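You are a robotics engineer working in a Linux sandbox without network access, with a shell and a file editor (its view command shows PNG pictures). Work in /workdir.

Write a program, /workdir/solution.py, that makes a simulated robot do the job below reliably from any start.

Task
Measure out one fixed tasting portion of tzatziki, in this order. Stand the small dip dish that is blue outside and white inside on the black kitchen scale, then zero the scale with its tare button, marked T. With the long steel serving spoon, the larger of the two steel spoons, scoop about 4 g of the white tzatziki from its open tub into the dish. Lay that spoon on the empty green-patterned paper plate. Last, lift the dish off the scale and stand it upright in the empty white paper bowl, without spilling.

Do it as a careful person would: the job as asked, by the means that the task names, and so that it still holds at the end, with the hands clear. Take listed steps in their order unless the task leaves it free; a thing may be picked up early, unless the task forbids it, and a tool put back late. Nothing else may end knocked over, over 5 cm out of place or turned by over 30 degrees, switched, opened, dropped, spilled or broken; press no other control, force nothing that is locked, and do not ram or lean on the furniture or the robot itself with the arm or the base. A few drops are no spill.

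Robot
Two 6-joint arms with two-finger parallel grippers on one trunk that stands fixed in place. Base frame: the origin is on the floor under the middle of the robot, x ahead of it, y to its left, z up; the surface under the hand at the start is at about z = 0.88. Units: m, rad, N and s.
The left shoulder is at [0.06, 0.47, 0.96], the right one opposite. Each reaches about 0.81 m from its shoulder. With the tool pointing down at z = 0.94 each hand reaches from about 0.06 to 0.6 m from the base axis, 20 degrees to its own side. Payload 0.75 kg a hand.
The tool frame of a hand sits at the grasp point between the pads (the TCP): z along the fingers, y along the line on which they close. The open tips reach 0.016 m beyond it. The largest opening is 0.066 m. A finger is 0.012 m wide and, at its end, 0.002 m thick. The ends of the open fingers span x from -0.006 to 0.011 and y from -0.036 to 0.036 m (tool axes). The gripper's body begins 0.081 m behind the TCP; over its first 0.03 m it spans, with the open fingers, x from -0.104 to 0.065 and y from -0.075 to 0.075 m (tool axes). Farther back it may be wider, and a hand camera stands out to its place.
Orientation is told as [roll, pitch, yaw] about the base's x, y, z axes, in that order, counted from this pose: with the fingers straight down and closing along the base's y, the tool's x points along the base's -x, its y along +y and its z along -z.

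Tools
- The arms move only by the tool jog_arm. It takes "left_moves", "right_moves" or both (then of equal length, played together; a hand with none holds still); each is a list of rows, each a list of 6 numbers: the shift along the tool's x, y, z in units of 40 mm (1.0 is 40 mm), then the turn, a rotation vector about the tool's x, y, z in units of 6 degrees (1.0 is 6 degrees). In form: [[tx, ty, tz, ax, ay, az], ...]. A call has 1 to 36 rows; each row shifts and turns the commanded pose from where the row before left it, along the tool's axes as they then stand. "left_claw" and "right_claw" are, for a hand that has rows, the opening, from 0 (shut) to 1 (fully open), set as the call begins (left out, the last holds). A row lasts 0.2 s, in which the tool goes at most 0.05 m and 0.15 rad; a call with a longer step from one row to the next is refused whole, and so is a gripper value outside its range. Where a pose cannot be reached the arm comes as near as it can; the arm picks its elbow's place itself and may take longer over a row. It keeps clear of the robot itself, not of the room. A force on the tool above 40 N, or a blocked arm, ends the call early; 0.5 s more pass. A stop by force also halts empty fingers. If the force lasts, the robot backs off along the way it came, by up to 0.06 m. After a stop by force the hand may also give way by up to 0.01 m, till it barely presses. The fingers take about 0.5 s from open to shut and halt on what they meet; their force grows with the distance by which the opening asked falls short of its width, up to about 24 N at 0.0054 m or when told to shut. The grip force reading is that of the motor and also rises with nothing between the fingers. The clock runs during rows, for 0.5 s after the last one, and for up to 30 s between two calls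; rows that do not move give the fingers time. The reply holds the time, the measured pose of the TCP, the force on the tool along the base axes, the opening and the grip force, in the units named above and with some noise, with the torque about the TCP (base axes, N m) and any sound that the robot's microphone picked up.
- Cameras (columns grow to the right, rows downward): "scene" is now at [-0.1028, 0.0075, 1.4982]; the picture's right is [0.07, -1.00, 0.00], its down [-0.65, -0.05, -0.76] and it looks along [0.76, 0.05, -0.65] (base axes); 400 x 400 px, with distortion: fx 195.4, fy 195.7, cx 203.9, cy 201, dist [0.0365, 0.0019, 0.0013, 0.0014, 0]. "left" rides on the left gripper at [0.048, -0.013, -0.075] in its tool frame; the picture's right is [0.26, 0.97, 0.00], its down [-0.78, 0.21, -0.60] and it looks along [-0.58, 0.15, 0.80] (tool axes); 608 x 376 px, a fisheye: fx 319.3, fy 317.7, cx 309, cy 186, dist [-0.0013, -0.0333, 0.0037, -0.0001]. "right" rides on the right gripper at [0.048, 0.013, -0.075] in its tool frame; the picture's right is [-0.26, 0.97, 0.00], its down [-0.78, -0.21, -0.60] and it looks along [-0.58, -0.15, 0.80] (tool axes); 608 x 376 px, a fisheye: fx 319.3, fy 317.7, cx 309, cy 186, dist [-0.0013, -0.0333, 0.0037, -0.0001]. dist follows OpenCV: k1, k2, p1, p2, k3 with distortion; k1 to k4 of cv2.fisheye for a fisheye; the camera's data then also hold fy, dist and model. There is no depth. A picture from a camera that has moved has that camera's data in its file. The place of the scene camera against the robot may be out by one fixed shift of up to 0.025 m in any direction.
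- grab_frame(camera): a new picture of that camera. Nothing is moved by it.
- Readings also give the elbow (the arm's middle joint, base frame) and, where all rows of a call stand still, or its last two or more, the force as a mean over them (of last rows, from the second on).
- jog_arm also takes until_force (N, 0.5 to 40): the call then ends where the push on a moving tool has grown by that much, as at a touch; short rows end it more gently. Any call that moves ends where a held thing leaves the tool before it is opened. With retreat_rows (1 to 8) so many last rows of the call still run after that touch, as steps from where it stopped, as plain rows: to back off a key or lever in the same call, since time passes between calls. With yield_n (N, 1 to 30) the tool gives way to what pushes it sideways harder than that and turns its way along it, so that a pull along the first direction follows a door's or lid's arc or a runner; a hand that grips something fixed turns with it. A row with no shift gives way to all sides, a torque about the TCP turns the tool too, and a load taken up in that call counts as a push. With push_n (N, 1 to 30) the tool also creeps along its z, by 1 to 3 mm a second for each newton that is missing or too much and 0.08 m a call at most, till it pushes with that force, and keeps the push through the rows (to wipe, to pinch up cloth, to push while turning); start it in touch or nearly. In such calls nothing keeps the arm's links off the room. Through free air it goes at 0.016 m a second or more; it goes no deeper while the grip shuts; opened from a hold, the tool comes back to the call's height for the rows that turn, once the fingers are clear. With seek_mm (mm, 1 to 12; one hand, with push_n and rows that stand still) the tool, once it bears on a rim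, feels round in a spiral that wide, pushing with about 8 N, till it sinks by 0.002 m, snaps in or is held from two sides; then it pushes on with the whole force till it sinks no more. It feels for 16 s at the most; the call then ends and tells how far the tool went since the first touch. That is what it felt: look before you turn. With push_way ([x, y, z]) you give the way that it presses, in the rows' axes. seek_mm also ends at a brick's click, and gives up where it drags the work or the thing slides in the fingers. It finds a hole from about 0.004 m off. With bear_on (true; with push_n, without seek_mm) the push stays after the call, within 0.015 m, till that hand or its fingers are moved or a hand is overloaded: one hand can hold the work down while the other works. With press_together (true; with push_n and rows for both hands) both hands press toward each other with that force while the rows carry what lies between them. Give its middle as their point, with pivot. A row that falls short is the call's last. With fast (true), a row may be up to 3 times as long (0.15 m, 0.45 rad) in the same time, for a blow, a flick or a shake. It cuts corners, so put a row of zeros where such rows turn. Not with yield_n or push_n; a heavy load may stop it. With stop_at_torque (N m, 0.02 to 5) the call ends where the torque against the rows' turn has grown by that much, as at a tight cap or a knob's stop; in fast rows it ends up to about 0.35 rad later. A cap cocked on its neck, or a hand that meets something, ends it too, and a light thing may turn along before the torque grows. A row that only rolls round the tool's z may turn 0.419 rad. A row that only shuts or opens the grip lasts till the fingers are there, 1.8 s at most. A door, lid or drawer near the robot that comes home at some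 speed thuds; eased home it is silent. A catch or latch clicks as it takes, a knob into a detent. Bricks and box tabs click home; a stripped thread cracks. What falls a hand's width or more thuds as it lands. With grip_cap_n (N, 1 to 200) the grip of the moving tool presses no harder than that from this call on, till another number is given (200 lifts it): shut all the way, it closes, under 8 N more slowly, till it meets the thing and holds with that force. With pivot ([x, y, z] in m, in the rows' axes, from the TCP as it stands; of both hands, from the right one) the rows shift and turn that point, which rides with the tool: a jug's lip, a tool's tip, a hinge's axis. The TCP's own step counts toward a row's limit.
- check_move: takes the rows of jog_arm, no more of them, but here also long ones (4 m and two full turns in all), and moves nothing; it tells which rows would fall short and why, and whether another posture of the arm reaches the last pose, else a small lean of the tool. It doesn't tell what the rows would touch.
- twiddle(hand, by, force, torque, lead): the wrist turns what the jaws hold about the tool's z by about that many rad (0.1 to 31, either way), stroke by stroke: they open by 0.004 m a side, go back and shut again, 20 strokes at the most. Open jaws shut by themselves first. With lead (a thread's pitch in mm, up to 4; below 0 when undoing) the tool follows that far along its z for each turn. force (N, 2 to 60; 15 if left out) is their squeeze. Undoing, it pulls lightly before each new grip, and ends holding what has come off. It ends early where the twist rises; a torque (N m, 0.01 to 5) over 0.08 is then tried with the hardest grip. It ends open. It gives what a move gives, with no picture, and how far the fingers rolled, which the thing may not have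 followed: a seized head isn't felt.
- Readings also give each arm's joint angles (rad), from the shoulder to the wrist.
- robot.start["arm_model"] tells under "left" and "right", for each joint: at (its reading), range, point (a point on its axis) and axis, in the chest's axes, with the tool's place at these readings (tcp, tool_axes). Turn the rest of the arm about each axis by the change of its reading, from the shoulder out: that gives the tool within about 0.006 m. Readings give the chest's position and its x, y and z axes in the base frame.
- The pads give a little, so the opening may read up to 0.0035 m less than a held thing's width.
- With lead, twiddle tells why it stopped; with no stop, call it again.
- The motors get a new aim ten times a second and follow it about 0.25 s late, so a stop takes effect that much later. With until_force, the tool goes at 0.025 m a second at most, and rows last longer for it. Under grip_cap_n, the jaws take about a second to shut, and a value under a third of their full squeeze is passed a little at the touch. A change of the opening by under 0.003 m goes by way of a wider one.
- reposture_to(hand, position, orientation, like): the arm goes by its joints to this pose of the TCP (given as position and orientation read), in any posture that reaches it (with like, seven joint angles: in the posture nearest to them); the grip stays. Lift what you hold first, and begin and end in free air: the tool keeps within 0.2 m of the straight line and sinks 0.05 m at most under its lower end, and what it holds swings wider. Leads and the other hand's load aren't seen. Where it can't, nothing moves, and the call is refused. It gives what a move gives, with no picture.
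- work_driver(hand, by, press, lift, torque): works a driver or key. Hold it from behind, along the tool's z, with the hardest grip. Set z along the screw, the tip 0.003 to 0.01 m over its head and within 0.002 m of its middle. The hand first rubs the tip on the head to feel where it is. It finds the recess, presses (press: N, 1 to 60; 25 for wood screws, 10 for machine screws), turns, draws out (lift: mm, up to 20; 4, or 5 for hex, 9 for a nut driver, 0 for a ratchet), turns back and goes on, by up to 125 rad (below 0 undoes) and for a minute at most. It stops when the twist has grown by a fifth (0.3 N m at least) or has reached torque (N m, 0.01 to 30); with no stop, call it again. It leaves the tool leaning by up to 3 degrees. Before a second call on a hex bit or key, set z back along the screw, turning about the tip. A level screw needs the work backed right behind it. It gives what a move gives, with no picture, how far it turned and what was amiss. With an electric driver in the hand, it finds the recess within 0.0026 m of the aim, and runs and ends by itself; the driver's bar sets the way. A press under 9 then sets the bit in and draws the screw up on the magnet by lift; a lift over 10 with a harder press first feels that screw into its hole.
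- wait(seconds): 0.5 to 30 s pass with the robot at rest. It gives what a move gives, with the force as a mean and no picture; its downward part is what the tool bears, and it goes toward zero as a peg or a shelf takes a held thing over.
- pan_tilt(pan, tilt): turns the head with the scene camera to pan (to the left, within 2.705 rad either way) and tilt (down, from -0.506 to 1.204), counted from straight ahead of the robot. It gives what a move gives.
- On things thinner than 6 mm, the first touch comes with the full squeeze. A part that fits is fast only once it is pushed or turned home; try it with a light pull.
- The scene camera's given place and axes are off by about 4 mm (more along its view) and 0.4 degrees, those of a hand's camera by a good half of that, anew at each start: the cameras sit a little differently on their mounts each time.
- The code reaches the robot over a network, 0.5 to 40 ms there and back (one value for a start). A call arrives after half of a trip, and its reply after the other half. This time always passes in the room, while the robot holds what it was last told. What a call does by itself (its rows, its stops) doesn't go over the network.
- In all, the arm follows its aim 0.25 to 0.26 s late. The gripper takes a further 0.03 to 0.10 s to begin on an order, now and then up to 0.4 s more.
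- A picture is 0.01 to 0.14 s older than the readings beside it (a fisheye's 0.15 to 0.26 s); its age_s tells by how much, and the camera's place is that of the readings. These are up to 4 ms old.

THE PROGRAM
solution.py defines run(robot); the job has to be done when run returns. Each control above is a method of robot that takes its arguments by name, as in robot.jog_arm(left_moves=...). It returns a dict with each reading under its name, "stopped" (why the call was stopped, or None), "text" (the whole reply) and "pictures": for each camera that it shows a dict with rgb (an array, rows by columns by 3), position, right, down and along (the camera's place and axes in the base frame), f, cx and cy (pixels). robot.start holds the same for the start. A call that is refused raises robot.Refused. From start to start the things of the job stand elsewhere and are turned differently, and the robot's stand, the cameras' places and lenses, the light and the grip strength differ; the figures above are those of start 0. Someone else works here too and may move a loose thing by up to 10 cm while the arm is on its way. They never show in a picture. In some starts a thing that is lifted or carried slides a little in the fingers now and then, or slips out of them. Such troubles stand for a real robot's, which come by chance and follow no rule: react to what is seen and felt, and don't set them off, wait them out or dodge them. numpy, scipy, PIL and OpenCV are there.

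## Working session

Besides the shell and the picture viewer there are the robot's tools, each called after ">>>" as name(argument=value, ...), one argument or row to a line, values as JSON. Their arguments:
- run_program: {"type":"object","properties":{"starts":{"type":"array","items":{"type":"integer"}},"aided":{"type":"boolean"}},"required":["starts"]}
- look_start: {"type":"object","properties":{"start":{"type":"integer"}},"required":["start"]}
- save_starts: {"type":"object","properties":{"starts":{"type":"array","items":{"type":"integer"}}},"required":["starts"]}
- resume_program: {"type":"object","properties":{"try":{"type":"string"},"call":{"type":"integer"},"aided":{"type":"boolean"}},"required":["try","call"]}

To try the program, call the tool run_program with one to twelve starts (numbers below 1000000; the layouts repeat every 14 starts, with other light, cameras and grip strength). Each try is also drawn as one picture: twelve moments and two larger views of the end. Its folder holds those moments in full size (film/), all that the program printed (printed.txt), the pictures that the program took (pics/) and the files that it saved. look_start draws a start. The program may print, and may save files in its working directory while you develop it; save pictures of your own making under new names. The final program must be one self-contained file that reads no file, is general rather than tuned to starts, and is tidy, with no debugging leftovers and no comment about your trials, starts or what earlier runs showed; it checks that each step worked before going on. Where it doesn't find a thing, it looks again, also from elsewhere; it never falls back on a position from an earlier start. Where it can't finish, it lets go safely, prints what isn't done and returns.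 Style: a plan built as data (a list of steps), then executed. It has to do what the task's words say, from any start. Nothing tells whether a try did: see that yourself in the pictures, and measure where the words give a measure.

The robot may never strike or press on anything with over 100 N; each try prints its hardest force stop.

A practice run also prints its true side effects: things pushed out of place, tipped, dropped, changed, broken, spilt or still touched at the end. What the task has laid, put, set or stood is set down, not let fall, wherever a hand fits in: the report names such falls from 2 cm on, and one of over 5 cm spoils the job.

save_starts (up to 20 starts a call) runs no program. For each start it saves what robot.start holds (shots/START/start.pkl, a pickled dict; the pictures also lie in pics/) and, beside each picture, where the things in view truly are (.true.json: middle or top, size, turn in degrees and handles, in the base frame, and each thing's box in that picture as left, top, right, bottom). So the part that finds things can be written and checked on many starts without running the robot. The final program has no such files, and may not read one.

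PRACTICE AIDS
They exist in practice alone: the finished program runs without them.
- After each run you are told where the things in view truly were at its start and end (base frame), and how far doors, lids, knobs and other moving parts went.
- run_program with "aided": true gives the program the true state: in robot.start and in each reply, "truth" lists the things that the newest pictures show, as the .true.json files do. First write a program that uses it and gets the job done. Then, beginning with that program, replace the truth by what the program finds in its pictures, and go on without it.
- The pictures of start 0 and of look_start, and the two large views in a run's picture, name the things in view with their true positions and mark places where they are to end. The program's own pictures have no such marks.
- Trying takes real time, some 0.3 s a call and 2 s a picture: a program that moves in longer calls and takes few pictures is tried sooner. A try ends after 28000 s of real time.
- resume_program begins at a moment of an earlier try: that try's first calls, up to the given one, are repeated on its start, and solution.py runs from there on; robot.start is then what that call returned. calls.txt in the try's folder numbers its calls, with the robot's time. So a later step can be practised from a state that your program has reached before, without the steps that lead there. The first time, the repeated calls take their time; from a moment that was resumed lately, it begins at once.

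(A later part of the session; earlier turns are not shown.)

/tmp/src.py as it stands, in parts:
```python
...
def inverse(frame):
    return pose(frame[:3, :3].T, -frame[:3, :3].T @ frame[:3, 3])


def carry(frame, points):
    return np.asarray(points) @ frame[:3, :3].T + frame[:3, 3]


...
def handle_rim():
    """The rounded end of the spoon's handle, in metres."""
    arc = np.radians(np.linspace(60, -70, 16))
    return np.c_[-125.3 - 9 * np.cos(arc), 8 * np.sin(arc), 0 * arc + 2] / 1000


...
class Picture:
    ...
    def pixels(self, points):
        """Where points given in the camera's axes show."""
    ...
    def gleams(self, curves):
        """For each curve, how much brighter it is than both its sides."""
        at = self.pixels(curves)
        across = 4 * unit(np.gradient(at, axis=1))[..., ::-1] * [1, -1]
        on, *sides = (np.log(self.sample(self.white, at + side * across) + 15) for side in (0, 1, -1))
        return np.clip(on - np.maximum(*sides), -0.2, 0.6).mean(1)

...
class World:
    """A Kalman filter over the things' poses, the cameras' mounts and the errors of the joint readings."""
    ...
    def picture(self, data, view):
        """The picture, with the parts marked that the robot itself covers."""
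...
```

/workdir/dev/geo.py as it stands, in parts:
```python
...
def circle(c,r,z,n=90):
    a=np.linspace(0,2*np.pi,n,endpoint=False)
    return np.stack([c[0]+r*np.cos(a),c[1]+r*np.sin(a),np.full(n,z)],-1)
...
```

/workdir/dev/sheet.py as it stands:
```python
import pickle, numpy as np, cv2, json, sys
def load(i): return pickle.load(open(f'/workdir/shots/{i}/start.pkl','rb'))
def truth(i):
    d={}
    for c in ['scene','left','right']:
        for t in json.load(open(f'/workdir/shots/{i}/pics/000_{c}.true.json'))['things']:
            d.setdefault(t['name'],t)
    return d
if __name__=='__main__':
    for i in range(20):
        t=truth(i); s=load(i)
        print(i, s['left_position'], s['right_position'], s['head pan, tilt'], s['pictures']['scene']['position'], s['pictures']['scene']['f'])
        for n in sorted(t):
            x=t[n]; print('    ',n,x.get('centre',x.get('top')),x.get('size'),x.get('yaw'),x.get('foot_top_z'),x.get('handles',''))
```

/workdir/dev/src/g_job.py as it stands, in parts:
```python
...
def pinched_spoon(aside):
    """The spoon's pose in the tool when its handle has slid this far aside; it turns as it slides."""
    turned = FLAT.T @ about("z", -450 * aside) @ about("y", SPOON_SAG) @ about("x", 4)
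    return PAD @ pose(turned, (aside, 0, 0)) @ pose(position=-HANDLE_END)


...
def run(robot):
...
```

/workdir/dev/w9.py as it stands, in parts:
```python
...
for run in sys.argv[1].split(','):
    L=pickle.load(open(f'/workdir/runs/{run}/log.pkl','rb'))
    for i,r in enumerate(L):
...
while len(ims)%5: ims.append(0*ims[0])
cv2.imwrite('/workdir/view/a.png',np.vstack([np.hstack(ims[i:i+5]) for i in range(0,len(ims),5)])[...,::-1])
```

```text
start 5: the program ran to its end; ended at 526 s after 512 calls; force stops 0; side effects: none; picture: runs/063_start5/film.png
truly, at the start (base frame, m): dip dish middle [0.288, -0.125, 0.895], turned 168.0 degrees; kitchen scale pan top [0.498, -0.15, 0.898], turned -90.0 degrees; kitchen scale tare button middle [0.394, -0.205, 0.899], slid to -0.0 (shut 0.0, open 0.002); serving spoon middle [0.315, 0.133, 0.89], turned 0.0 degrees; tzatziki tub middle [0.552, 0.069, 0.914], turned -179.0 degrees; paper plate middle [0.366, 0.341, 0.891], turned -87.0 degrees; paper bowl middle [0.31, -0.29, 0.901], turned -90.0 degrees; kitchen scale middle [0.48, -0.15, 0.889], turned -90.0 degrees
truly, at the end (base frame, m): dip dish middle [0.485, -0.148, 0.923], turned 166.0 degrees; kitchen scale pan top [0.498, -0.15, 0.898], turned -90.0 degrees; kitchen scale tare button middle [0.394, -0.205, 0.899], slid to -0.0 (shut 0.0, open 0.002); serving spoon middle [0.372, -0.168, 0.911], turned 18.0 degrees; tzatziki tub middle [0.552, 0.069, 0.914], turned -179.0 degrees; paper plate middle [0.366, 0.341, 0.891], turned -87.0 degrees; paper bowl middle [0.31, -0.29, 0.901], turned -90.0 degrees; kitchen scale middle [0.48, -0.15, 0.889], turned -90.0 degrees
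truly, parts that move: kitchen scale tare button slides from 0 (shut) to 2 (open) mm: -0 at the start, -0 to 2 on the way, -0 at the end
......................................................................................................................................................................................................................................................................................................................................................................................................................................................................................................................................................................................................................................................................................................................................................................................................................................................................................................................................................................................................................................................................................................................................................................................................................................................................................................................................................................................................................................................................................................................................................................................................................................................................................................................................................................................................................................................................................................................................................................................................................................................................................................................................................................................................................................................................................................................................................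.............................................................................................................................................................................................................................................

start 8: the program ran to its end; ended at 629 s after 608 calls; force stops 0; side effects: none; picture: runs/063_start8/film.png
truly, at the start (base frame, m): dip dish middle [0.264, -0.086, 0.895], turned 157.0 degrees; kitchen scale pan top [0.498, -0.2, 0.898], turned -90.0 degrees; kitchen scale tare button middle [0.394, -0.255, 0.899], slid to -0.0 (shut 0.0, open 0.002); serving spoon middle [0.315, 0.083, 0.89], turned 0.0 degrees; tzatziki tub middle [0.48, 0.0, 0.914], turned -90.0 degrees; paper plate middle [0.352, 0.34, 0.891], turned 63.0 degrees; paper bowl middle [0.31, -0.34, 0.901], turned -90.0 degrees; kitchen scale middle [0.48, -0.2, 0.889], turned -90.0 degrees
truly, at the end (base frame, m): dip dish middle [0.501, -0.198, 0.913], turned 158.0 degrees; kitchen scale pan top [0.498, -0.2, 0.898], turned -90.0 degrees; serving spoon middle [0.316, 0.324, 0.903], turned 29.0 degrees; tzatziki tub middle [0.48, 0.0, 0.914], turned -90.0 degrees; paper plate middle [0.355, 0.342, 0.891], turned 63.0 degrees; paper bowl middle [0.31, -0.34, 0.901], turned -90.0 degrees; kitchen scale middle [0.48, -0.2, 0.889], turned -90.0 degrees
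truly, parts that move: kitchen scale tare button slides from 0 (shut) to 2 (open) mm: -0 at the start, -0 to 2 on the way, -0 at the end
......................................................................................................................................................................................................................................................................................................................................................................................................................................................................................................................................................................................................................................................................................................................................................................................................................................................................................................................................................................................................................................................................................................................................................................................................................................................................................................................................................................................................................................................................................................................................................................................................................................................................................................................................................................................................................................................................................................................................................................................................................................................................................................................................................................................................................................................................................................................................................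.............................................................................................................................................................................................................................................

start 9: the program ran to its end; ended at 485 s after 472 calls; force stops 0; side effects: none; picture: runs/063_start9/film.png
truly, at the start (base frame, m): dip dish middle [0.324, -0.083, 0.895], turned 135.0 degrees; kitchen scale pan top [0.548, -0.15, 0.898], turned -90.0 degrees; kitchen scale tare button middle [0.444, -0.205, 0.899], slid to -0.0 (shut 0.0, open 0.002); serving spoon middle [0.365, 0.133, 0.89], turned 0.0 degrees; tzatziki tub middle [0.592, 0.086, 0.914], turned -34.0 degrees; paper plate middle [0.389, 0.366, 0.891], turned -97.0 degrees; paper bowl middle [0.36, -0.29, 0.901], turned -90.0 degrees; kitchen scale middle [0.53, -0.15, 0.889], turned -90.0 degrees
truly, at the end (base frame, m): dip dish middle [0.55, -0.15, 0.913], turned 136.0 degrees; kitchen scale pan top [0.548, -0.15, 0.898], turned -90.0 degrees; serving spoon middle [0.356, 0.351, 0.903], turned 29.0 degrees; tzatziki tub middle [0.592, 0.086, 0.914], turned -34.0 degrees; paper plate middle [0.392, 0.368, 0.891], turned -97.0 degrees; paper bowl middle [0.36, -0.29, 0.901], turned -90.0 degrees; kitchen scale middle [0.53, -0.15, 0.889], turned -90.0 degrees
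truly, parts that move: kitchen scale tare button slides from 0 (shut) to 2 (open) mm: -0 at the start, -0 to 1.6 on the way, -0 at the end
....................................................................................................................................................................................................................................................................................................................................................................................................................................................................................................................................................................................................................................................................................................................................................................................................................................................................................................................................................................................................................................................................................................................................................................................................................................................................................................................................................................................................................................................................................................................................................................................................................................................................................................................................................................................................................................................................................................................................................................................................................................................................................................................................................................................................................................................................................................................................................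...............................................................................................................................................................................................................................................

start 10: the program ran to its end; ended at 467 s after 464 calls; force stops 0; side effects: none; picture: runs/063_start10/film.png
truly, at the start (base frame, m): dip dish middle [0.438, -0.074, 0.895], turned 104.0 degrees; kitchen scale pan top [0.648, -0.2, 0.898], turned -90.0 degrees; kitchen scale tare button middle [0.544, -0.255, 0.899], slid to -0.0 (shut 0.0, open 0.002); serving spoon middle [0.465, 0.083, 0.89], turned 0.0 degrees; tzatziki tub middle [0.63, 0.0, 0.914], turned -90.0 degrees; paper plate middle [0.501, 0.346, 0.891], turned -44.0 degrees; paper bowl middle [0.46, -0.34, 0.901], turned -90.0 degrees; kitchen scale middle [0.63, -0.2, 0.889], turned -90.0 degrees
truly, at the end (base frame, m): dip dish middle [0.648, -0.197, 0.913], turned 119.0 degrees; kitchen scale pan top [0.648, -0.2, 0.898], turned -90.0 degrees; serving spoon middle [0.465, 0.326, 0.903], turned 28.0 degrees; tzatziki tub middle [0.63, 0.0, 0.914], turned -90.0 degrees; paper plate middle [0.502, 0.346, 0.891], turned -44.0 degrees; paper bowl middle [0.46, -0.34, 0.901], turned -90.0 degrees
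truly, parts that move: kitchen scale tare button slides from 0 (shut) to 2 (open) mm: -0 at the start, -0 to 2 on the way, -0 at the end
......................................................................................................................................................................................................................................................................................................................................................................................................................................................................................................................................................................................................................................................................................................................................................................................................................................................................................................................................................................................................................................................................................................................................................................................................................................................................................................................................................................................................................................................................................................................................................................................................................................................................................................................................................................................................................................................................................................................................................................................................................................................................................................................................................................................................................................................................................................................................................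.............................................................................................................................................................................................................................................

start 11: the program ran to its end; ended at 452 s after 462 calls; force stops 0; side effects: none; picture: runs/063_start11/film.png
truly, at the start (base frame, m): dip dish middle [0.283, -0.212, 0.895], turned 88.0 degrees; kitchen scale pan top [0.498, -0.25, 0.898], turned -90.0 degrees; kitchen scale tare button middle [0.394, -0.305, 0.899], slid to -0.0 (shut 0.0, open 0.002); serving spoon middle [0.315, 0.033, 0.89], turned 0.0 degrees; tzatziki tub middle [0.559, -0.077, 0.914], turned 178.0 degrees; paper plate middle [0.37, 0.277, 0.891], turned 17.0 degrees; paper bowl middle [0.31, -0.39, 0.901], turned -90.0 degrees; kitchen scale middle [0.48, -0.25, 0.889], turned -90.0 degrees; tzatziki tub lid middle [0.7, 0.0, 0.885], turned -90.0 degrees
truly, at the end (base frame, m): dip dish middle [0.499, -0.25, 0.913], turned 88.0 degrees; kitchen scale pan top [0.498, -0.25, 0.898], turned -90.0 degrees; serving spoon middle [0.335, 0.258, 0.903], turned 28.0 degrees; tzatziki tub middle [0.559, -0.077, 0.914], turned 178.0 degrees; paper plate middle [0.372, 0.278, 0.891], turned 17.0 degrees; paper bowl middle [0.31, -0.39, 0.901], turned -90.0 degrees; kitchen scale middle [0.48, -0.25, 0.889], turned -90.0 degrees
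truly, parts that move: kitchen scale tare button slides from 0 (shut) to 2 (open) mm: -0 at the start, -0 to 2 on the way, -0 at the end
......................................................................................................................................................................................................................................................................................................................................................................................................................................................................................................................................................................................................................................................................................................................................................................................................................................................................................................................................................................................................................................................................................................................................................................................................................................................................................................................................................................................................................................................................................................................................................................................................................................................................................................................................................................................................................................................................................................................................................................................................................................................................................................................................................................................................................................................................................................................................................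.............................................................................................................................................................................................................................................

start 12: the program ran to its end; ended at 455 s after 439 calls; force stops 0; side effects: none; picture: runs/063_start12/film.png
truly, at the start (base frame, m): dip dish middle [0.276, -0.058, 0.895], turned -100.0 degrees; kitchen scale pan top [0.498, -0.1, 0.898], turned -90.0 degrees; kitchen scale tare button middle [0.394, -0.155, 0.899], slid to -0.0 (shut 0.0, open 0.002); serving spoon middle [0.315, 0.183, 0.89], turned 0.0 degrees; tzatziki tub middle [0.525, 0.141, 0.914], turned -98.0 degrees; paper plate middle [0.381, 0.395, 0.891], turned -5.0 degrees; paper bowl middle [0.31, -0.24, 0.901], turned -90.0 degrees; kitchen scale middle [0.48, -0.1, 0.889], turned -90.0 degrees; tzatziki tub lid middle [0.7, 0.15, 0.885], turned -90.0 degrees
truly, at the end (base frame, m): dip dish middle [0.498, -0.098, 0.913], turned -90.0 degrees; kitchen scale pan top [0.498, -0.1, 0.898], turned -90.0 degrees; kitchen scale tare button middle [0.394, -0.155, 0.899], slid to -0.0 (shut 0.0, open 0.002); serving spoon middle [0.349, 0.376, 0.903], turned 32.0 degrees; tzatziki tub middle [0.525, 0.141, 0.914], turned -98.0 degrees; paper plate middle [0.381, 0.395, 0.891], turned -5.0 degrees; paper bowl middle [0.31, -0.24, 0.901], turned -90.0 degrees; kitchen scale middle [0.48, -0.1, 0.889], turned -90.0 degrees
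truly, parts that move: kitchen scale tare button slides from 0 (shut) to 2 (open) mm: -0 at the start, -0 to 1.8 on the way, -0 at the end
....................................................................................................................................................................................................................................................................................................................................................................................................................................................................................................................................................................................................................................................................................................................................................................................................................................................................................................................................................................................................................................................................................................................................................................................................................................................................................................................................................................................................................................................................................................................................................................................................................................................................................................................................................................................................................................................................................................................................................................................................................................................................................................................................................................................................................................................................................................................................................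...............................................................................................................................................................................................................................................

start 13: the program ran to its end; ended at 492 s after 481 calls; force stops 0; side effects: none; picture: runs/063_start13/film.png
truly, at the start (base frame, m): dip dish middle [0.311, -0.085, 0.895], turned -84.0 degrees; kitchen scale pan top [0.498, -0.15, 0.898], turned -90.0 degrees; kitchen scale tare button middle [0.394, -0.205, 0.899], slid to -0.0 (shut 0.0, open 0.002); serving spoon middle [0.315, 0.133, 0.89], turned 0.0 degrees; tzatziki tub middle [0.522, 0.028, 0.914], turned 81.0 degrees; paper plate middle [0.415, 0.321, 0.891], turned -90.0 degrees; paper bowl middle [0.31, -0.29, 0.901], turned -90.0 degrees; kitchen scale middle [0.48, -0.15, 0.889], turned -90.0 degrees
truly, at the end (base frame, m): dip dish middle [0.498, -0.149, 0.913], turned -84.0 degrees; kitchen scale pan top [0.498, -0.15, 0.898], turned -90.0 degrees; kitchen scale tare button middle [0.394, -0.205, 0.899], slid to -0.0 (shut 0.0, open 0.002); serving spoon middle [0.378, 0.301, 0.903], turned 28.0 degrees; tzatziki tub middle [0.522, 0.028, 0.914], turned 82.0 degrees; paper plate middle [0.417, 0.322, 0.891], turned -90.0 degrees; paper bowl middle [0.31, -0.29, 0.901], turned -90.0 degrees; kitchen scale middle [0.48, -0.15, 0.889], turned -90.0 degrees
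truly, parts that move: kitchen scale tare button slides from 0 (shut) to 2 (open) mm: -0 at the start, -0 to 2 on the way, -0 at the end
......................................................................................................................................................................................................................................................................................................................................................................................................................................................................................................................................................................................................................................................................................................................................................................................................................................................................................................................................................................................................................................................................................................................................................................................................................................................................................................................................................................................................................................................................................................................................................................................................................................................................................................................................................................................................................................................................................................................................................................................................................................................................................................................................................................................................................................................................................................................................................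.............................................................................................................................................................................................................................................

start 14: the program ran to its end; ended at 681 s after 670 calls; force stops 0; side effects: none; picture: runs/063_start14/film.png
truly, at the start (base frame, m): dip dish middle [0.316, -0.06, 0.895], turned 111.0 degrees; kitchen scale pan top [0.548, -0.15, 0.898], turned -90.0 degrees; kitchen scale tare button middle [0.444, -0.205, 0.899], slid to -0.0 (shut 0.0, open 0.002); serving spoon middle [0.365, 0.133, 0.89], turned 0.0 degrees; tzatziki tub middle [0.544, 0.027, 0.914], turned -4.0 degrees; paper plate middle [0.368, 0.309, 0.891], turned 1.0 degrees; paper bowl middle [0.36, -0.29, 0.901], turned -90.0 degrees; kitchen scale middle [0.53, -0.15, 0.889], turned -90.0 degrees
truly, at the end (base frame, m): dip dish middle [0.55, -0.147, 0.913], turned 113.0 degrees; kitchen scale pan top [0.548, -0.15, 0.898], turned -90.0 degrees; serving spoon middle [0.333, 0.291, 0.903], turned 29.0 degrees; tzatziki tub middle [0.544, 0.027, 0.914], turned -3.0 degrees; paper plate middle [0.371, 0.311, 0.891], turned 1.0 degrees; paper bowl middle [0.36, -0.29, 0.901], turned -90.0 degrees; kitchen scale middle [0.53, -0.15, 0.889], turned -90.0 degrees
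truly, parts that move: kitchen scale tare button slides from 0 (shut) to 2 (open) mm: -0 at the start, -0 to 2 on the way, -0 at the end
......................................................................................................................................................................................................................................................................................................................................................................................................................................................................................................................................................................................................................................................................................................................................................................................................................................................................................................................................................................................................................................................................................................................................................................................................................................................................................................................................................................................................................................................................................................................................................................................................................................................................................................................................................................................................................................................................................................................................................................................................................................................................................................................................................................................................................................................................................................................................................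.............................................................................................................................................................................................................................................

start 18: the program ran to its end; ended at 677 s after 645 calls; force stops 0; side effects: none; picture: runs/063_start18/film.png
truly, at the start (base frame, m): dip dish middle [0.265, -0.018, 0.895], turned -133.0 degrees; kitchen scale pan top [0.498, -0.15, 0.898], turned -90.0 degrees; kitchen scale tare button middle [0.394, -0.205, 0.899], slid to -0.0 (shut 0.0, open 0.002); serving spoon middle [0.315, 0.133, 0.89], turned 0.0 degrees; tzatziki tub middle [0.535, 0.073, 0.914], turned 0.0 degrees; paper plate middle [0.36, 0.418, 0.891], turned -116.0 degrees; paper bowl middle [0.31, -0.29, 0.901], turned -90.0 degrees; kitchen scale middle [0.48, -0.15, 0.889], turned -90.0 degrees; tzatziki tub lid middle [0.7, 0.1, 0.885], turned -90.0 degrees
truly, at the end (base frame, m): dip dish middle [0.496, -0.147, 0.913], turned -132.0 degrees; kitchen scale pan top [0.498, -0.15, 0.898], turned -90.0 degrees; kitchen scale tare button middle [0.394, -0.205, 0.899], slid to -0.0 (shut 0.0, open 0.002); serving spoon middle [0.327, 0.395, 0.903], turned 39.0 degrees; tzatziki tub middle [0.535, 0.073, 0.914], turned 0.0 degrees; paper plate middle [0.362, 0.419, 0.891], turned -116.0 degrees; paper bowl middle [0.31, -0.29, 0.901], turned -90.0 degrees; kitchen scale middle [0.48, -0.15, 0.889], turned -90.0 degrees
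truly, parts that move: kitchen scale tare button slides from 0 (shut) to 2 (open) mm: -0 at the start, -0 to 2 on the way, -0 at the end
......................................................................................................................................................................................................................................................................................................................................................................................................................................................................................................................................................................................................................................................................................................................................................................................................................................................................................................................................................................................................................................................................................................................................................................................................................................................................................................................................................................................................................................................................................................................................................................................................................................................................................................................................................................................................................................................................................................................................................................................................................................................................................................................................................................................................................................................................................................................................................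.............................................................................................................................................................................................................................................
```

```bash
cd /workdir/runs; for n in 1 8 13 11 2 9 14 10 5 12 18 3; do echo "== $n regrips $(grep -c 'checkpoint regrip' 063_start$n/printed.txt) $(grep ^END 063_start$n/printed.txt)"; grep -E "^X|^Trying" 063_start$n/printed.txt | sed -E 's/^X [0-9]+ //; s/([0-9]+)\.[0-9]:/\1:/g; s/from //' | awk '{ out=""; prev=""; for(i=1;i<=NF;i++){ if($i ~ /^[0-9]+:/){ split($i,a,":"); if(prev=="") out=out" "a[1]"°"; out=out" "a[2]; prev="x"} else out=out" "$i }; printf "%s |", substr(out,1,170)} END{print ""}'; done
```

```text
== 1 regrips 5 END real 2828
 X scoop | A 0 22° 0 0 0 0 0 0 2/0 slid 3/0 => 3 | A 3 30° 3 3 3 4/5 => 5 | A 5 32° 5 5 slid 5 5 5 slid => 5 | A 5 36° 5 5 5 5 5 5 5 slid 5 5 5 slid => 5 | A 5 43° 5 slid None 5 5 5 5 5 5 None => 5 | X scoop | A 5 22° 5 None 5 7/0 8/0 => 7 | A 7 25° 7 slid => 7 | A 7 26° 7 8/15 => 12 | A 12 27° 12 slid 12 => 12 |
== 8 regrips 7 END real 3258
 X scoop | A 0 22° 0 slid => 0 | A 0 23° 0 0 slid => 0 | A 0 26° 0 0 0 2/0 => 2 | A 2 29° 2 3/0 => 3 | A 3 30° 4/7 => 6 | A 6 30° 6 6 None None 6 6 None slid 6 6 None None 6 6 6 6 7/7 => 7 | A 7 41° 7 7 7 7 7 7 7 slid None None 7 => 7 | X scoop | A 7 22° 7 7 7 7 9/14 9 10/14 => 12 |
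== 13 regrips 4 END real 2930
 X scoop | A 0 22° 0 0 0 2/3 4/0 => 3 | A 3 26° 3 3 3 3 3 3 slid => 6 | A 6 31° None None 7/10 => 9 | A 9 32° 9 9 9 9 None 9 9 9 9 9 9 9 9 9 9 9 9 9 9 9 9 9 9 => 9 | X scoop | A 9 22° 9 slid => 9 | A 9 23° None 9 9 9 9 9 9 9 => 9 |
== 11 regrips 2 END real 2762
 X scoop | A 0 22° 0 0 0 0 0 0 0 0 0 slid 0 2/0 2 3/3 => 4 | A 4 36° 4 4 slid => 4 | A 4 37° 4 4 slid 4 4 4 4 4 4 4 => 4 | X scoop | A 4 22° 4 4 slid 4 4 4 4 4 4 4 4 slid => 4 | A 4 30° 4 4 4 4 4 slid 5/6 => 6 | A 6 33° 6 6 6 6 6 6 => 6 |
== 2 regrips 5 END real 3423
 X scoop | B 0 22° 0 0 0 2/0 2 3/0 => 2 | B 2 27° 3/0 => 2 | B 2 27° 2 2 slid 2 2 slid => 3 | B 3 30° 3 3 3 slid => 3 | B 3 32° 3 3 3 5/9 => 6 |
== 9 regrips 4 END real 3217
 X scoop | B 0 22° 0 0 slid 0 0 2/0 2 2 4/0 => 4 | B 4 29° 4 4 4 4 slid => 4 | B 4 32° 4 4 4 4 6/8 => 8 | B 8 35° 8 slid 8 8 8 8 8 8 8 slid 8 8 8 9/9 => 9 | B 9 43° 9 slid => 9 | B 9 44° 9 9 slid 9 9 9 9 9 9 => 9 |
== 14 regrips 8 END real 3119
 X scoop | B 0 22° 0 None 0 0 2/0 slid 2 2 4/0 => 4 | B 4 29° 4 slid None 4 6/0 => 6 | B 6 31° 6 None 6 None slid => 7 | B 7 34° 7 8/11 => 11 | B 11 35° 11 11 11 11 11 11 11 slid 11 11 11 slid => 11 | B 11 43° 11 11 11 11 11 11 slid 11 => 11 | X scoop | B 11 22° 11 11 11 11 11 slid => 11 | B 11 26° 11 11 11 11 11 11 slid => 11 |
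== 10 regrips 3 END real 3147
 X scoop | B 0 22° 0 None 0 0 0 3/0 => 3 | B 3 28° 3 3 3 3 5/0 => 5 | B 5 31° 5 5 None slid 7/9 => 9 | B 9 33° 9 9 slid 9 9 9 9 => 9 | X scoop | B 9 22° 9 9 9 9 9 slid 9 9 10/12 10 10 slid => 11 | B 11 30° 11 11 11 11 slid 11 12/12 => 12 |
== 5 regrips 5 END real 2776
 X scoop | C 0 22° 0 0 0 slid => 0 | C 0 26° 0 0 2/0 => 2 | C 2 28° 2 2 2 2 4/0 => 4 | C 4 30° 4 4 4 4 4 6/9 => 6 | C 6 32° 6 7/6 => 6 | C 6 32° 7/6 => 6 | C 6 32° 7/6 => 6 | C 6 32° 7/6 => 6 | Trying to dose: the left arm didn't finish its move (stopped in row 5 (left hand): the held thing left the tool; the commanded pose is now the measured one). | Trying to dose: the spoon isn't to be seen in the fingers. | Trying to dose: the spoon isn't to be seen in the fingers. | Trying to dose: the spoon isn't to be seen in the fingers. | Trying to lay the spoon on the plate: the left arm can't reach there. | Trying to lay the spoon on the plate: the left arm can't reach there. | Trying to lay the spoon on the plate: the left arm can't reach there. | Trying to lay the spoon on the plate: the left arm can't reach there. |
== 12 regrips 4 END real 1982
 X scoop | C 0 22° 0 0 0 0 0 slid => 2 | C 2 28° 2 2 2 2 4/0 => 4 | C 4 30° 4 4 5/9 => 7 | C 7 30° 7 7 7 7 7 7 7 7 slid => 7 | C 7 34° 7 7 7 slid => 7 | C 7 35° 7 slid => 7 | Trying to dose: the spoon isn't to be seen in the fingers. | Trying to dose: the spoon isn't to be seen in the fingers. | Trying to dose: the spoon isn't to be seen in the fingers. | Trying to dose: the spoon isn't to be seen in the fingers. |
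== 18 regrips 7 END real 2798
 X scoop | C 0 22° 0 0 0 0 slid 2/0 2 slid => 2 | C 2 28° None None None None 2 4/0 => 4 | C 4 30° 4 4 4 5/8 => 7 | C 7 31° 7 slid 7 7 7 7 7 slid => 7 | C 7 33° 7 slid => 7 | C 7 34° 7 7 slid => 7 | C 7 34° 7 7 7 7 slid 7 7 7 7 7 7 7 7 7 7 slid => 7 | C 7 40° 7 7 7 slid 7 7 7 7 slid => 7 |
== 3 regrips 2 END real 2522
 X scoop | C 0 22° 0 0 0 0 0 2/0 2 4/0 => 4 | C 4 29° 4 4 4 4 5/0 => 6 | C 6 30° None 6 6 7/9 => 9 | C 9 32° 9 slid 9 9 9 9 9 9 9 None None None None None None slid => 9 | C 9 37° 9 9 9 9 slid 9 9 9 9 9 9 9 9 9 9 9 slid => 9 |
```

```bash
cd /workdir/dev; f(){ sed -E 's/ +/ /g; s/\[ /[/g; s/dish:[0-9.]+\([^)]*\)/dish/' /workdir/runs/$1/printed.txt | grep -B$3 -A$4 -m1 "$2" | cut -c1-170; }; f 063_start5 "STOPPED" 14 12; echo; f 063_start12 "Trying to dose" 22 8; for n in 1 2 3 5 8 9 10 11 12 13 14 18; do echo -n "$n: "; awk '/^  L[0-9]+ /{t=$3} /checkpoint regrip/{printf "R "} /^  handle/{if(h==""||($2-h)>1.9||(h-$2)>1.9){printf "%s@%s ",$2,substr(t,2); h=$2}}' /workdir/runs/063_start$n/printed.txt; echo; done
```

```text
 handle -2.0 w1.7 true -11 yaw 3
 L214 c454 t484 left 
 handle -2.0 w1.7 true -11 yaw 3
 L215 c455 t484 left tub:0.97 spoon:0.84(tip[3.9 -1.2 -3.1] yaw2.0 pitch13.3/12)
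 L216 c456 t484 right plate:0.81 tub:0.90 dish scale:0.84 spoon:0.86(tip[4.5 -1.2 -3.2] yaw2.2 pitch13.6/12)
 L217 c460 t488 right scale:0.75
 display 6 (6 0.89, 8 0.88)
X 5 C from 6 32.5:7/6 => 6
 L218 c461 t488 left 
 handle -2.0 w1.7 true -12 yaw 2
 L219 c464 t492 left 
 handle -2.0 w1.7 true -10 yaw 2
 L220 c465 t492 left dish scale:0.72 spoon:0.77(tip[4.1 0.1 -1.9] yaw2.3 pitch13.5/12)
 L221 c466 t492 right plate:0.71 tub:0.80 dish scale:0.81 spoon:0.79(tip[3.9 -0.2 -1.8] yaw2.0 pitch13.6/12)
 STOPPED 470 stopped in row 5 (left hand): the held thing left the tool; the commanded pose is now the measured one
 FELL aim [272.6 -58.4 1018.7] miss [0.6 4.7 0.2 6.8 -1.9 34. ] q [83.6 21.8 87.3 -79.7 54. 16.6] aimed [85. 24.7 92.7 -90.2 56.1 28.3] time: 497.8 | left_position: [0.27
Trying to dose: the left arm didn't finish its move (stopped in row 5 (left hand): the held thing left the tool; the commanded pose is now the measured one).
 L222 c476 t509 left 
 handle -2.0 w0.0 true 15 yaw -78
 L223 c477 t509 left 
 handle -2.0 w0.0 true 15 yaw -78
 L224 c478 t509 left plate:1.00 tub:0.94
 L225 c479 t509 right bowl:0.98 scale:0.61 [spoon 0.6](tip[18.6 -28.8 2.8] yaw-38.5 pitch-0.0/10)
Trying to dose: the spoon isn't to be seen in the fingers.
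 L226 c481 t511 left 
 handle -2.0 w0.0 true 23 yaw -78
 L227 c482 t511 left 

 SLIDE spoon left camera
 L181 c364 t374 left tub:0.96 spoon:0.72(tip[12.1 23.1 9.3] yaw5.7 pitch12.2/15)
 L182 c365 t374 right plate:1.00 tub:0.80 [spoon 0.7](tip[12. 23.1 9.4] yaw5.7 pitch12.2/15)
 L183 c381 t398 left 
 handle 0.5 w1.9 true -1 yaw -7
 L184 c382 t398 left 
 handle 0.5 w1.9 true -1 yaw -7
 L185 c383 t398 left tub:0.98 spoon:0.72(tip[16. 35.3 16.4] yaw8.1 pitch10.2/14)
 L186 c384 t398 right plate:0.88 tub:0.97 dish scale:0.87 [spoon 0.7](tip[16. 35.3 16.4] yaw8.1 pitch10.2/14)
 L187 c385 t398 left 
 handle 0.5 w1.9 true -1 yaw -7
 L188 c386 t398 left tub:0.98 spoon:0.74(tip[16.3 35.3 16. ] yaw8.0 pitch10.3/14)
 L189 c387 t398 right plate:0.88 tub:1.00 dish scale:0.84 [spoon 0.7](tip[16.3 35.3 16. ] yaw8.0 pitch10.3/14)
 L190 c390 t402 right scale:0.80
 display 7 (7 0.92, 2 0.77)
X 12 C from 7 35.3:7 slid => 7
 L191 c391 t402 left 
 handle 0.5 w1.9 true -1 yaw -6
 L192 c394 t406 left 
 handle 1.5 w1.9 true -1 yaw -7
 L193 c395 t406 left dish scale:0.78 [spoon 0.8](tip[24.9 29.2 14.7] yaw8.2 pitch14.1/18)
 L194 c396 t406 right plate:0.88 [bowl 0.3] tub:0.88 dish scale:0.72 [spoon 0.7](tip[24.9 29.2 14.7] yaw8.2 pitch14.1/18)
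Trying to dose: the spoon isn't to be seen in the fingers.
 L195 c400 t412 left 
 handle 1.5 w1.9 true -0 yaw -6
 L196 c401 t412 left 
 handle 1.5 w1.9 true -0 yaw -6
 L197 c402 t412 left dish scale:0.80 [spoon 0.8](tip[23.1 28.7 15.5] yaw8.1 pitch14.0/18)
 L198 c403 t412 right bowl:0.95 scale:0.68
Trying to dose: the spoon isn't to be seen in the fingers.
 L199 c405 t413 left 
1: -2.0@81 0.5@126 5.0@144 R -3.5@180 -1.5@220 3.5@227 R 8.0@234 -2.5@264 -0.5@291 6.5@298 R -1.0@336 3.0@348 8.0@398 R -1.0@429 3.5@467 R 6.5@473 -1.0@507 1.0@540 7.5@576 
2: -2.0@77 2.5@96 4.5@137 R -2.0@176 5.0@180 R -1.5@216 2.5@249 7.0@254 R 0.5@292 4.5@310 R -1.5@346 11.5@395 R -2.5@428 2.0@434 
3: -2.5@81 0.0@144 2.0@208 4.5@246 R -0.5@282 2.0@308 4.0@340 R -2.0@375 0.0@398 
5: -4.0@77 -2.0@82 5.0@101 R -1.5@137 5.5@152 R -2.5@190 4.5@224 R -2.0@259 4.0@287 R -1.0@321 4.0@329 R -2.0@363 
8: -1.5@78 4.5@106 R -0.5@144 4.5@159 R 8.0@165 -1.5@194 4.0@243 R -1.5@280 4.0@296 R -2.0@329 0.0@356 6.0@386 R 9.5@397 -1.0@419 4.0@426 R -2.0@462 0.5@487 4.5@548 R -1.0@582 3.5@606 
9: -1.0@78 3.0@108 5.0@141 R -1.5@177 4.0@194 R -1.5@231 1.0@276 3.0@294 5.5@328 R -0.5@366 1.5@388 6.5@406 R -1.5@442 1.0@465 
10: -0.5@86 2.5@136 5.5@162 R -1.5@200 1.0@221 3.0@248 5.5@277 R -0.5@317 2.0@338 4.5@352 R -0.5@387 2.0@407 4.5@446 
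11: -1.0@83 1.0@133 3.5@169 R -1.0@207 1.0@225 3.0@282 5.0@301 R -3.5@338 -1.5@364 1.0@402 
12: -2.5@77 2.0@100 6.5@117 R -2.0@154 0.5@209 6.5@247 R 0.5@286 5.5@305 R 0.5@344 5.5@358 R 8.0@365 0.5@398 6.0@440 
13: -1.5@84 -5.5@107 -8.5@133 R -3.0@166 -7.5@186 R -1.5@223 -4.5@256 -9.0@345 R -5.0@381 -8.0@418 R -0.5@447 -4.5@462 
14: -4.0@79 -8.0@98 R -1.0@134 1.0@155 -4.0@185 -6.5@200 R -0.5@233 7.0@252 R -1.5@286 3.5@310 R 10.0@314 -0.5@344 2.0@372 5.5@380 R -1.5@416 4.0@423 R -0.5@458 1.5@481 5.0@531 R -0.5@569 6.0@599 R -0.5@636 
18: -1.5@98 3.0@136 5.5@144 R -2.0@184 4.5@220 R -1.0@256 1.5@303 4.5@318 R -2.5@354 2.5@359 7.0@369 R -0.5@408 4.5@428 R -4.0@465 2.5@488 4.5@517 R -1.5@558 1.0@580 5.5@592 R -1.0@631 
```

```bash
cd /workdir/dev; awk '/^  L[0-9]+ /{l=$1;t=$3} /^  handle/{printf "%s@%s:%s/%s/%s ",l,substr(t,2),$2,$5,$7}' /workdir/runs/063_start5/printed.txt | tr ' ' '\n' | awk -F'[@:]' '$2>355 && $2<500' | tr '\n' ' '; echo; ls; sed -n '/def gleams/,/^$/p' src/c_picture.py; cat v.py | head -40
```

```text
L148@363:-2.0/-6/-1 L149@363:-2.0/-6/-1 L152@368:-2.0/-6/-1 L156@373:-2.0/-5/-1 L158@376:-2.0/-5/-1 L160@378:-2.0/-4/-1 L162@381:-2.0/-5/-1 L164@384:-2.0/-7/-0 L167@390:-2.0/-7/-0 L168@394:-2.0/-7/-0 L172@399:-2.0/-7/0 L173@403:-2.0/-7/0 L177@408:-2.0/-7/0 L180@414:-2.0/-7/-0 L181@419:-2.0/-8/1 L185@422:-2.0/-8/1 L186@427:-2.0/-12/2 L191@436:-2.0/-11/1 L192@442:-2.0/-11/2 L196@445:-2.0/-12/2 L197@449:-2.0/-12/2 L202@458:-2.0/-12/2 L203@462:-2.0/-10/2 L207@466:-2.0/-10/2 L208@470:-2.0/-12/2 L213@480:-2.0/-11/3 L214@484:-2.0/-11/3 L218@488:-2.0/-12/2 L219@492:-2.0/-10/2 
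d.sh
e1.py
e10.py
e11.py
e12.py
e2.py
e3.py
e4.py
e5.py
e6.py
e7.py
e8.py
e9.py
ed.py
fit.py
geo.py
ih.py
kin.py
lib0.py
lib1.py
m.sh
mk.py
mk.sh
mk2.sh
off.py
p.sh
pics.py
pp.py
r1.py
r2.py
r3.py
s.sh
sheet.py
show.py
sn.py
src
src_old1
src_old2
t1.pkl
t1.py
t2.pkl
t2.py
t3.py
t4.py
t_tub.py
u1.py
u2.py
u3.py
u4.py
u5.py
u6.py
u7.py
u8.py
u9.py
v.py
w1.py
w2.py
w3.py
w4.py
w5.py
w6.py
w7.py
w8.py
w9.py
x1.py
x2.py
x2_body.py
x3.py
x3_body.py
x4.py
x5.py
x5_body.py
x_grip.py
xl.py
zdev.py
zoom.py
    def gleams(self, curves):
        """For each curve, how much brighter it is than both its sides."""
        at = self.pixels(curves)
        across = 4 * unit(np.gradient(at, axis=1))[..., ::-1] * [1, -1]
        on, *sides = (np.log(self.sample(self.white, at + side * across) + 15) for side in (0, 1, -1))
        return np.clip(on - np.maximum(*sides), -0.2, 0.6).mean(1)

from off import *
L=pickle.load(open(f'/workdir/runs/{sys.argv[1]}/log.pkl','rb')); w=World(load(int(sys.argv[1].split('start')[1])%14))
st=sorted(glob.glob(f'/workdir/runs/{sys.argv[1]}/state_*.pkl'))
if st:
    for h,d in pickle.load(open(st[0],'rb'))['chains'].items(): w.chains[h].__dict__.update(d)
def get(i,k='after'):
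    r=L[i]; w.__dict__.update(pickle.loads(r[k])); return r,w.picture(r['data'],r['view'])
if __name__=='__main__':
    ims=[]
    for i in eval(sys.argv[2]):
        if i>=len(L): break
        r,pic=get(i); names=['none'] if 'raw' in sys.argv else None
        if 'raw' in sys.argv: pic.free[:]=1
        if r['view']=='scene':
            c=pic.pixels(carry(inverse(w.pose('scene camera')),[.42,.05,.9])); x,y=np.clip((c*2.5-[304,188]).astype(int),0,[392,624]); im=draw(w,pic,'scene',r['seen'],2.5,names)[y:y+376,x:x+608].copy()
        else: im=draw(w,pic,r['view'],r['seen'],1,names)
        cv2.putText(im,f"{i} {r['view']}",(5,20),0,.6,(255,255,0),2); ims.append(im)
    sheet(ims,3 if len(ims)>4 else 2,'a.png')
```

```bash
cd /workdir/dev; cat > h1.py <<'EOF'
import sys; run=sys.argv[1]; idx=eval(sys.argv[2])
from off import *
L=pickle.load(open(f'/workdir/runs/{run}/log.pkl','rb')); w=World(load(int(run.split('start')[1])%14))
ims=[]
for i in idx:
    r=L[i]; w.__dict__.update(pickle.loads(r['before'])); pic=w.picture(r['data'],'left'); back=inverse(w.local['left camera'])
    asides=np.arange(-0.016,0.022,0.0005); rims=np.array([carry(pinched_spoon(a),handle_rim()) for a in asides])
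    g=np.max([pic.gleams(carry(back,rims+(0,l,0))) for l in np.arange(-.002,.0025,.0002)],0)
    print(i,' '.join('%d'%(100*x) for x in g[::2][:26]))
    im=cv2.resize(np.array(r['data']['rgb'])[60:260,250:370],None,fx=2.5,fy=2.5,interpolation=cv2.INTER_CUBIC)
    im=np.uint8(255*(im/255)**.6)
    for a,c in((-.012,(255,0,0)),(-.002,(0,255,0)),(.008,(0,128,255))):
        for p in pic.pixels(carry(back,carry(pinched_spoon(a),handle_rim())))[[0,8,15]]: cv2.circle(im,tuple(np.int32((p-(250,60))*2.5+(30,0))),2,c,-1)
    cv2.putText(im,str(i),(5,20),0,.6,(255,255,0),2); ims.append(im)
while len(ims)%5: ims.append(0*ims[0])
cv2.imwrite('/workdir/view/a.png',np.vstack([np.hstack(ims[i:i+5]) for i in range(0,len(ims),5)])[...,::-1])
EOF
cat off.py | head; awk '/^  L[0-9]+ /{l=$1;t=$3} /^  handle/{printf "%s@%s:%s/%s/%s ",l,substr(t,2),$2,$5,$7}' /workdir/runs/063_start5/printed.txt | tr ' ' '\n' | awk -F'[@:]' '$2>250 && $2<355' | tr '\n' ' '; echo; python3 h1.py 063_start5 "[130,148,156,164,172,181,186,191,202,218]"
```

```text
import sys,pickle,time,glob
sys.path.insert(0,'/workdir/dev')
src=''.join(open(f).read() for f in sorted(glob.glob('/workdir/dev/src/[a-y]_*.py')))
exec(compile(src,'SRC','exec'))
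open('/tmp/src.py','w').write(src)
from sheet import load,truth
from fit import sheet
np.set_printoptions(precision=2,suppress=True,linewidth=200)
NAMES={'plate':'paper plate','bowl':'paper bowl','tub':'tzatziki tub','dish':'dip dish','scale':'kitchen scale','spoon':'serving spoon'}
def true_pose(n,t):
L101@259:-2.0/-1/-0 L102@259:-2.0/-1/-0 L105@263:-1.0/-2/-0 L109@268:-1.0/-2/-0 L111@271:-0.5/-1/-1 L113@274:-0.5/-1/-0 L115@276:-0.5/-0/-1 L118@282:-0.5/-0/-0 L119@287:4.0/3/-2 L122@288:4.5/5/-3 L123@288:4.5/5/-3 L126@298:4.5/4/-3 L129@321:-1.0/-2/-2 L130@321:-2.0/-2/-2 L133@321:-1.0/-2/-2 L137@324:-2.0/0/-2 L138@329:4.0/4/-3 L141@331:4.0/2/-3 L142@335:4.0/4/-3 L145@343:4.0/4/-3 Traceback (most recent call last):
  File "/workdir/dev/h1.py", line 3, in <module>
    L=pickle.load(open(f'/workdir/runs/{run}/log.pkl','rb')); w=World(load(int(run.split('start')[1])%14))
                  ~~~~^^^^^^^^^^^^^^^^^^^^^^^^^^^^^^^^^^^^^
FileNotFoundError: [Errno 2] No such file or directory: '/workdir/runs/<function run at 0x7ff290523060>/log.pkl'
```

View /workdir/view/a.png

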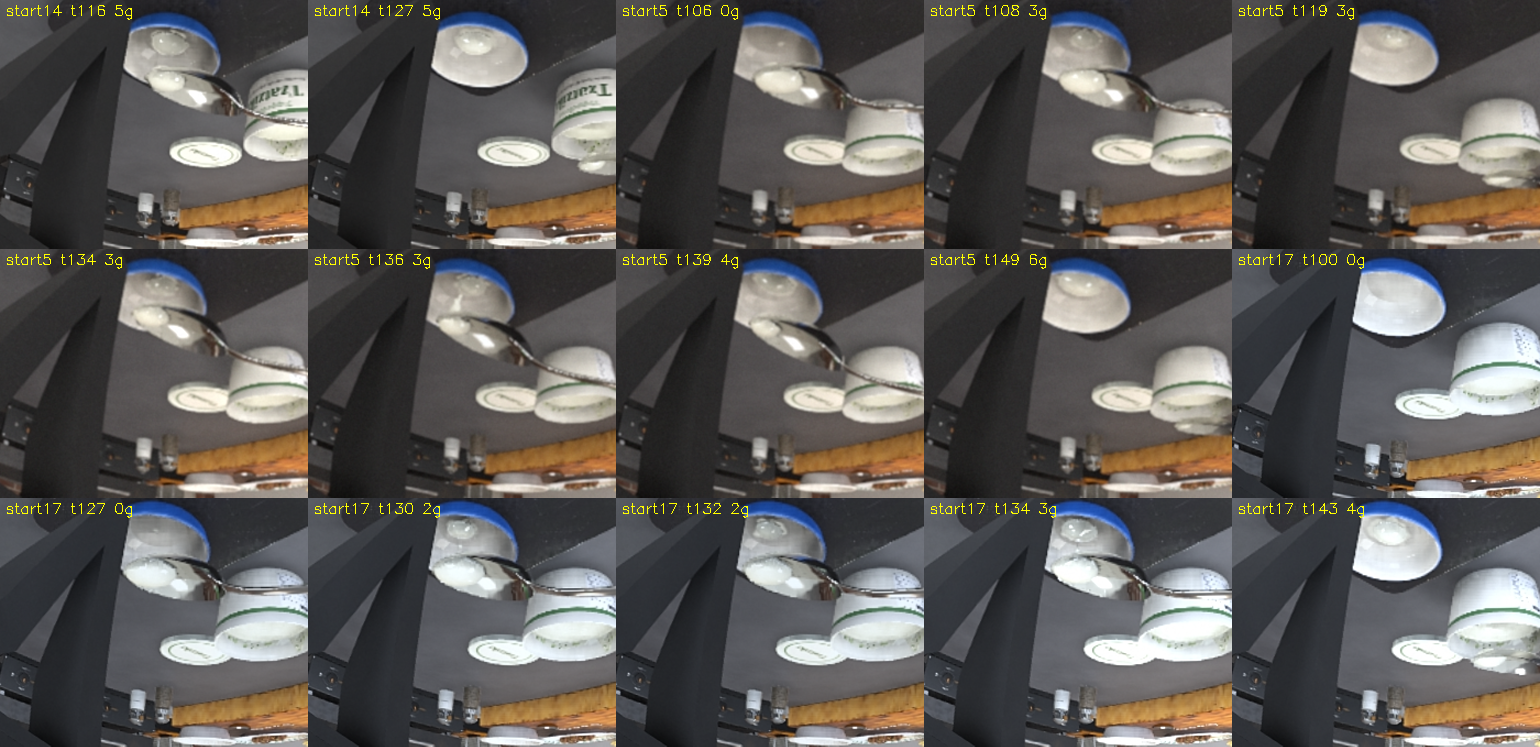

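```bash
cd /workdir/dev; sed -i 's/run=sys.argv/RUN=sys.argv/; s/{run}/{RUN}/; s/run.split/RUN.split/' h1.py; python3 h1.py 063_start5 "[130,148,156,164,172,181,186,191,202,218]"
```

```text
130 0 0 0 0 0 0 0 -1 0 2 1 6 7 6 13 12 6 10 10 4 7 0 2 -1 2 1
148 0 0 0 0 0 3 4 6 9 11 9 7 8 5 6 7 5 9 9 -1 0 0 1 0 0 1
156 0 0 0 0 0 2 5 5 8 12 12 9 9 8 7 7 5 8 12 -1 0 0 0 0 -1 -1
164 0 0 0 0 0 4 5 7 9 10 7 3 4 5 4 3 2 1 4 -3 0 -1 0 -2 -3 -2
172 0 0 0 0 0 3 6 7 9 10 10 7 6 4 3 1 0 0 7 -4 2 0 1 0 -3 -3
181 0 0 0 0 0 3 3 7 10 10 12 8 3 5 3 4 0 -2 6 -2 1 2 0 -1 -3 -2
186 0 0 0 0 0 0 0 2 5 4 2 0 0 2 1 0 -2 0 1 -7 -1 -3 -2 -2 -1 -3
191 0 0 0 0 0 0 1 4 7 11 7 4 3 4 2 0 -1 0 7 5 3 -1 -4 -1 3 2
202 0 0 0 0 0 0 2 4 7 10 11 9 4 1 3 3 0 -1 3 5 -1 -2 2 0 1 3
218 0 0 0 0 0 0 3 4 6 10 9 9 6 4 7 5 2 0 4 -2 0 -2 1 -2 -1 0
```

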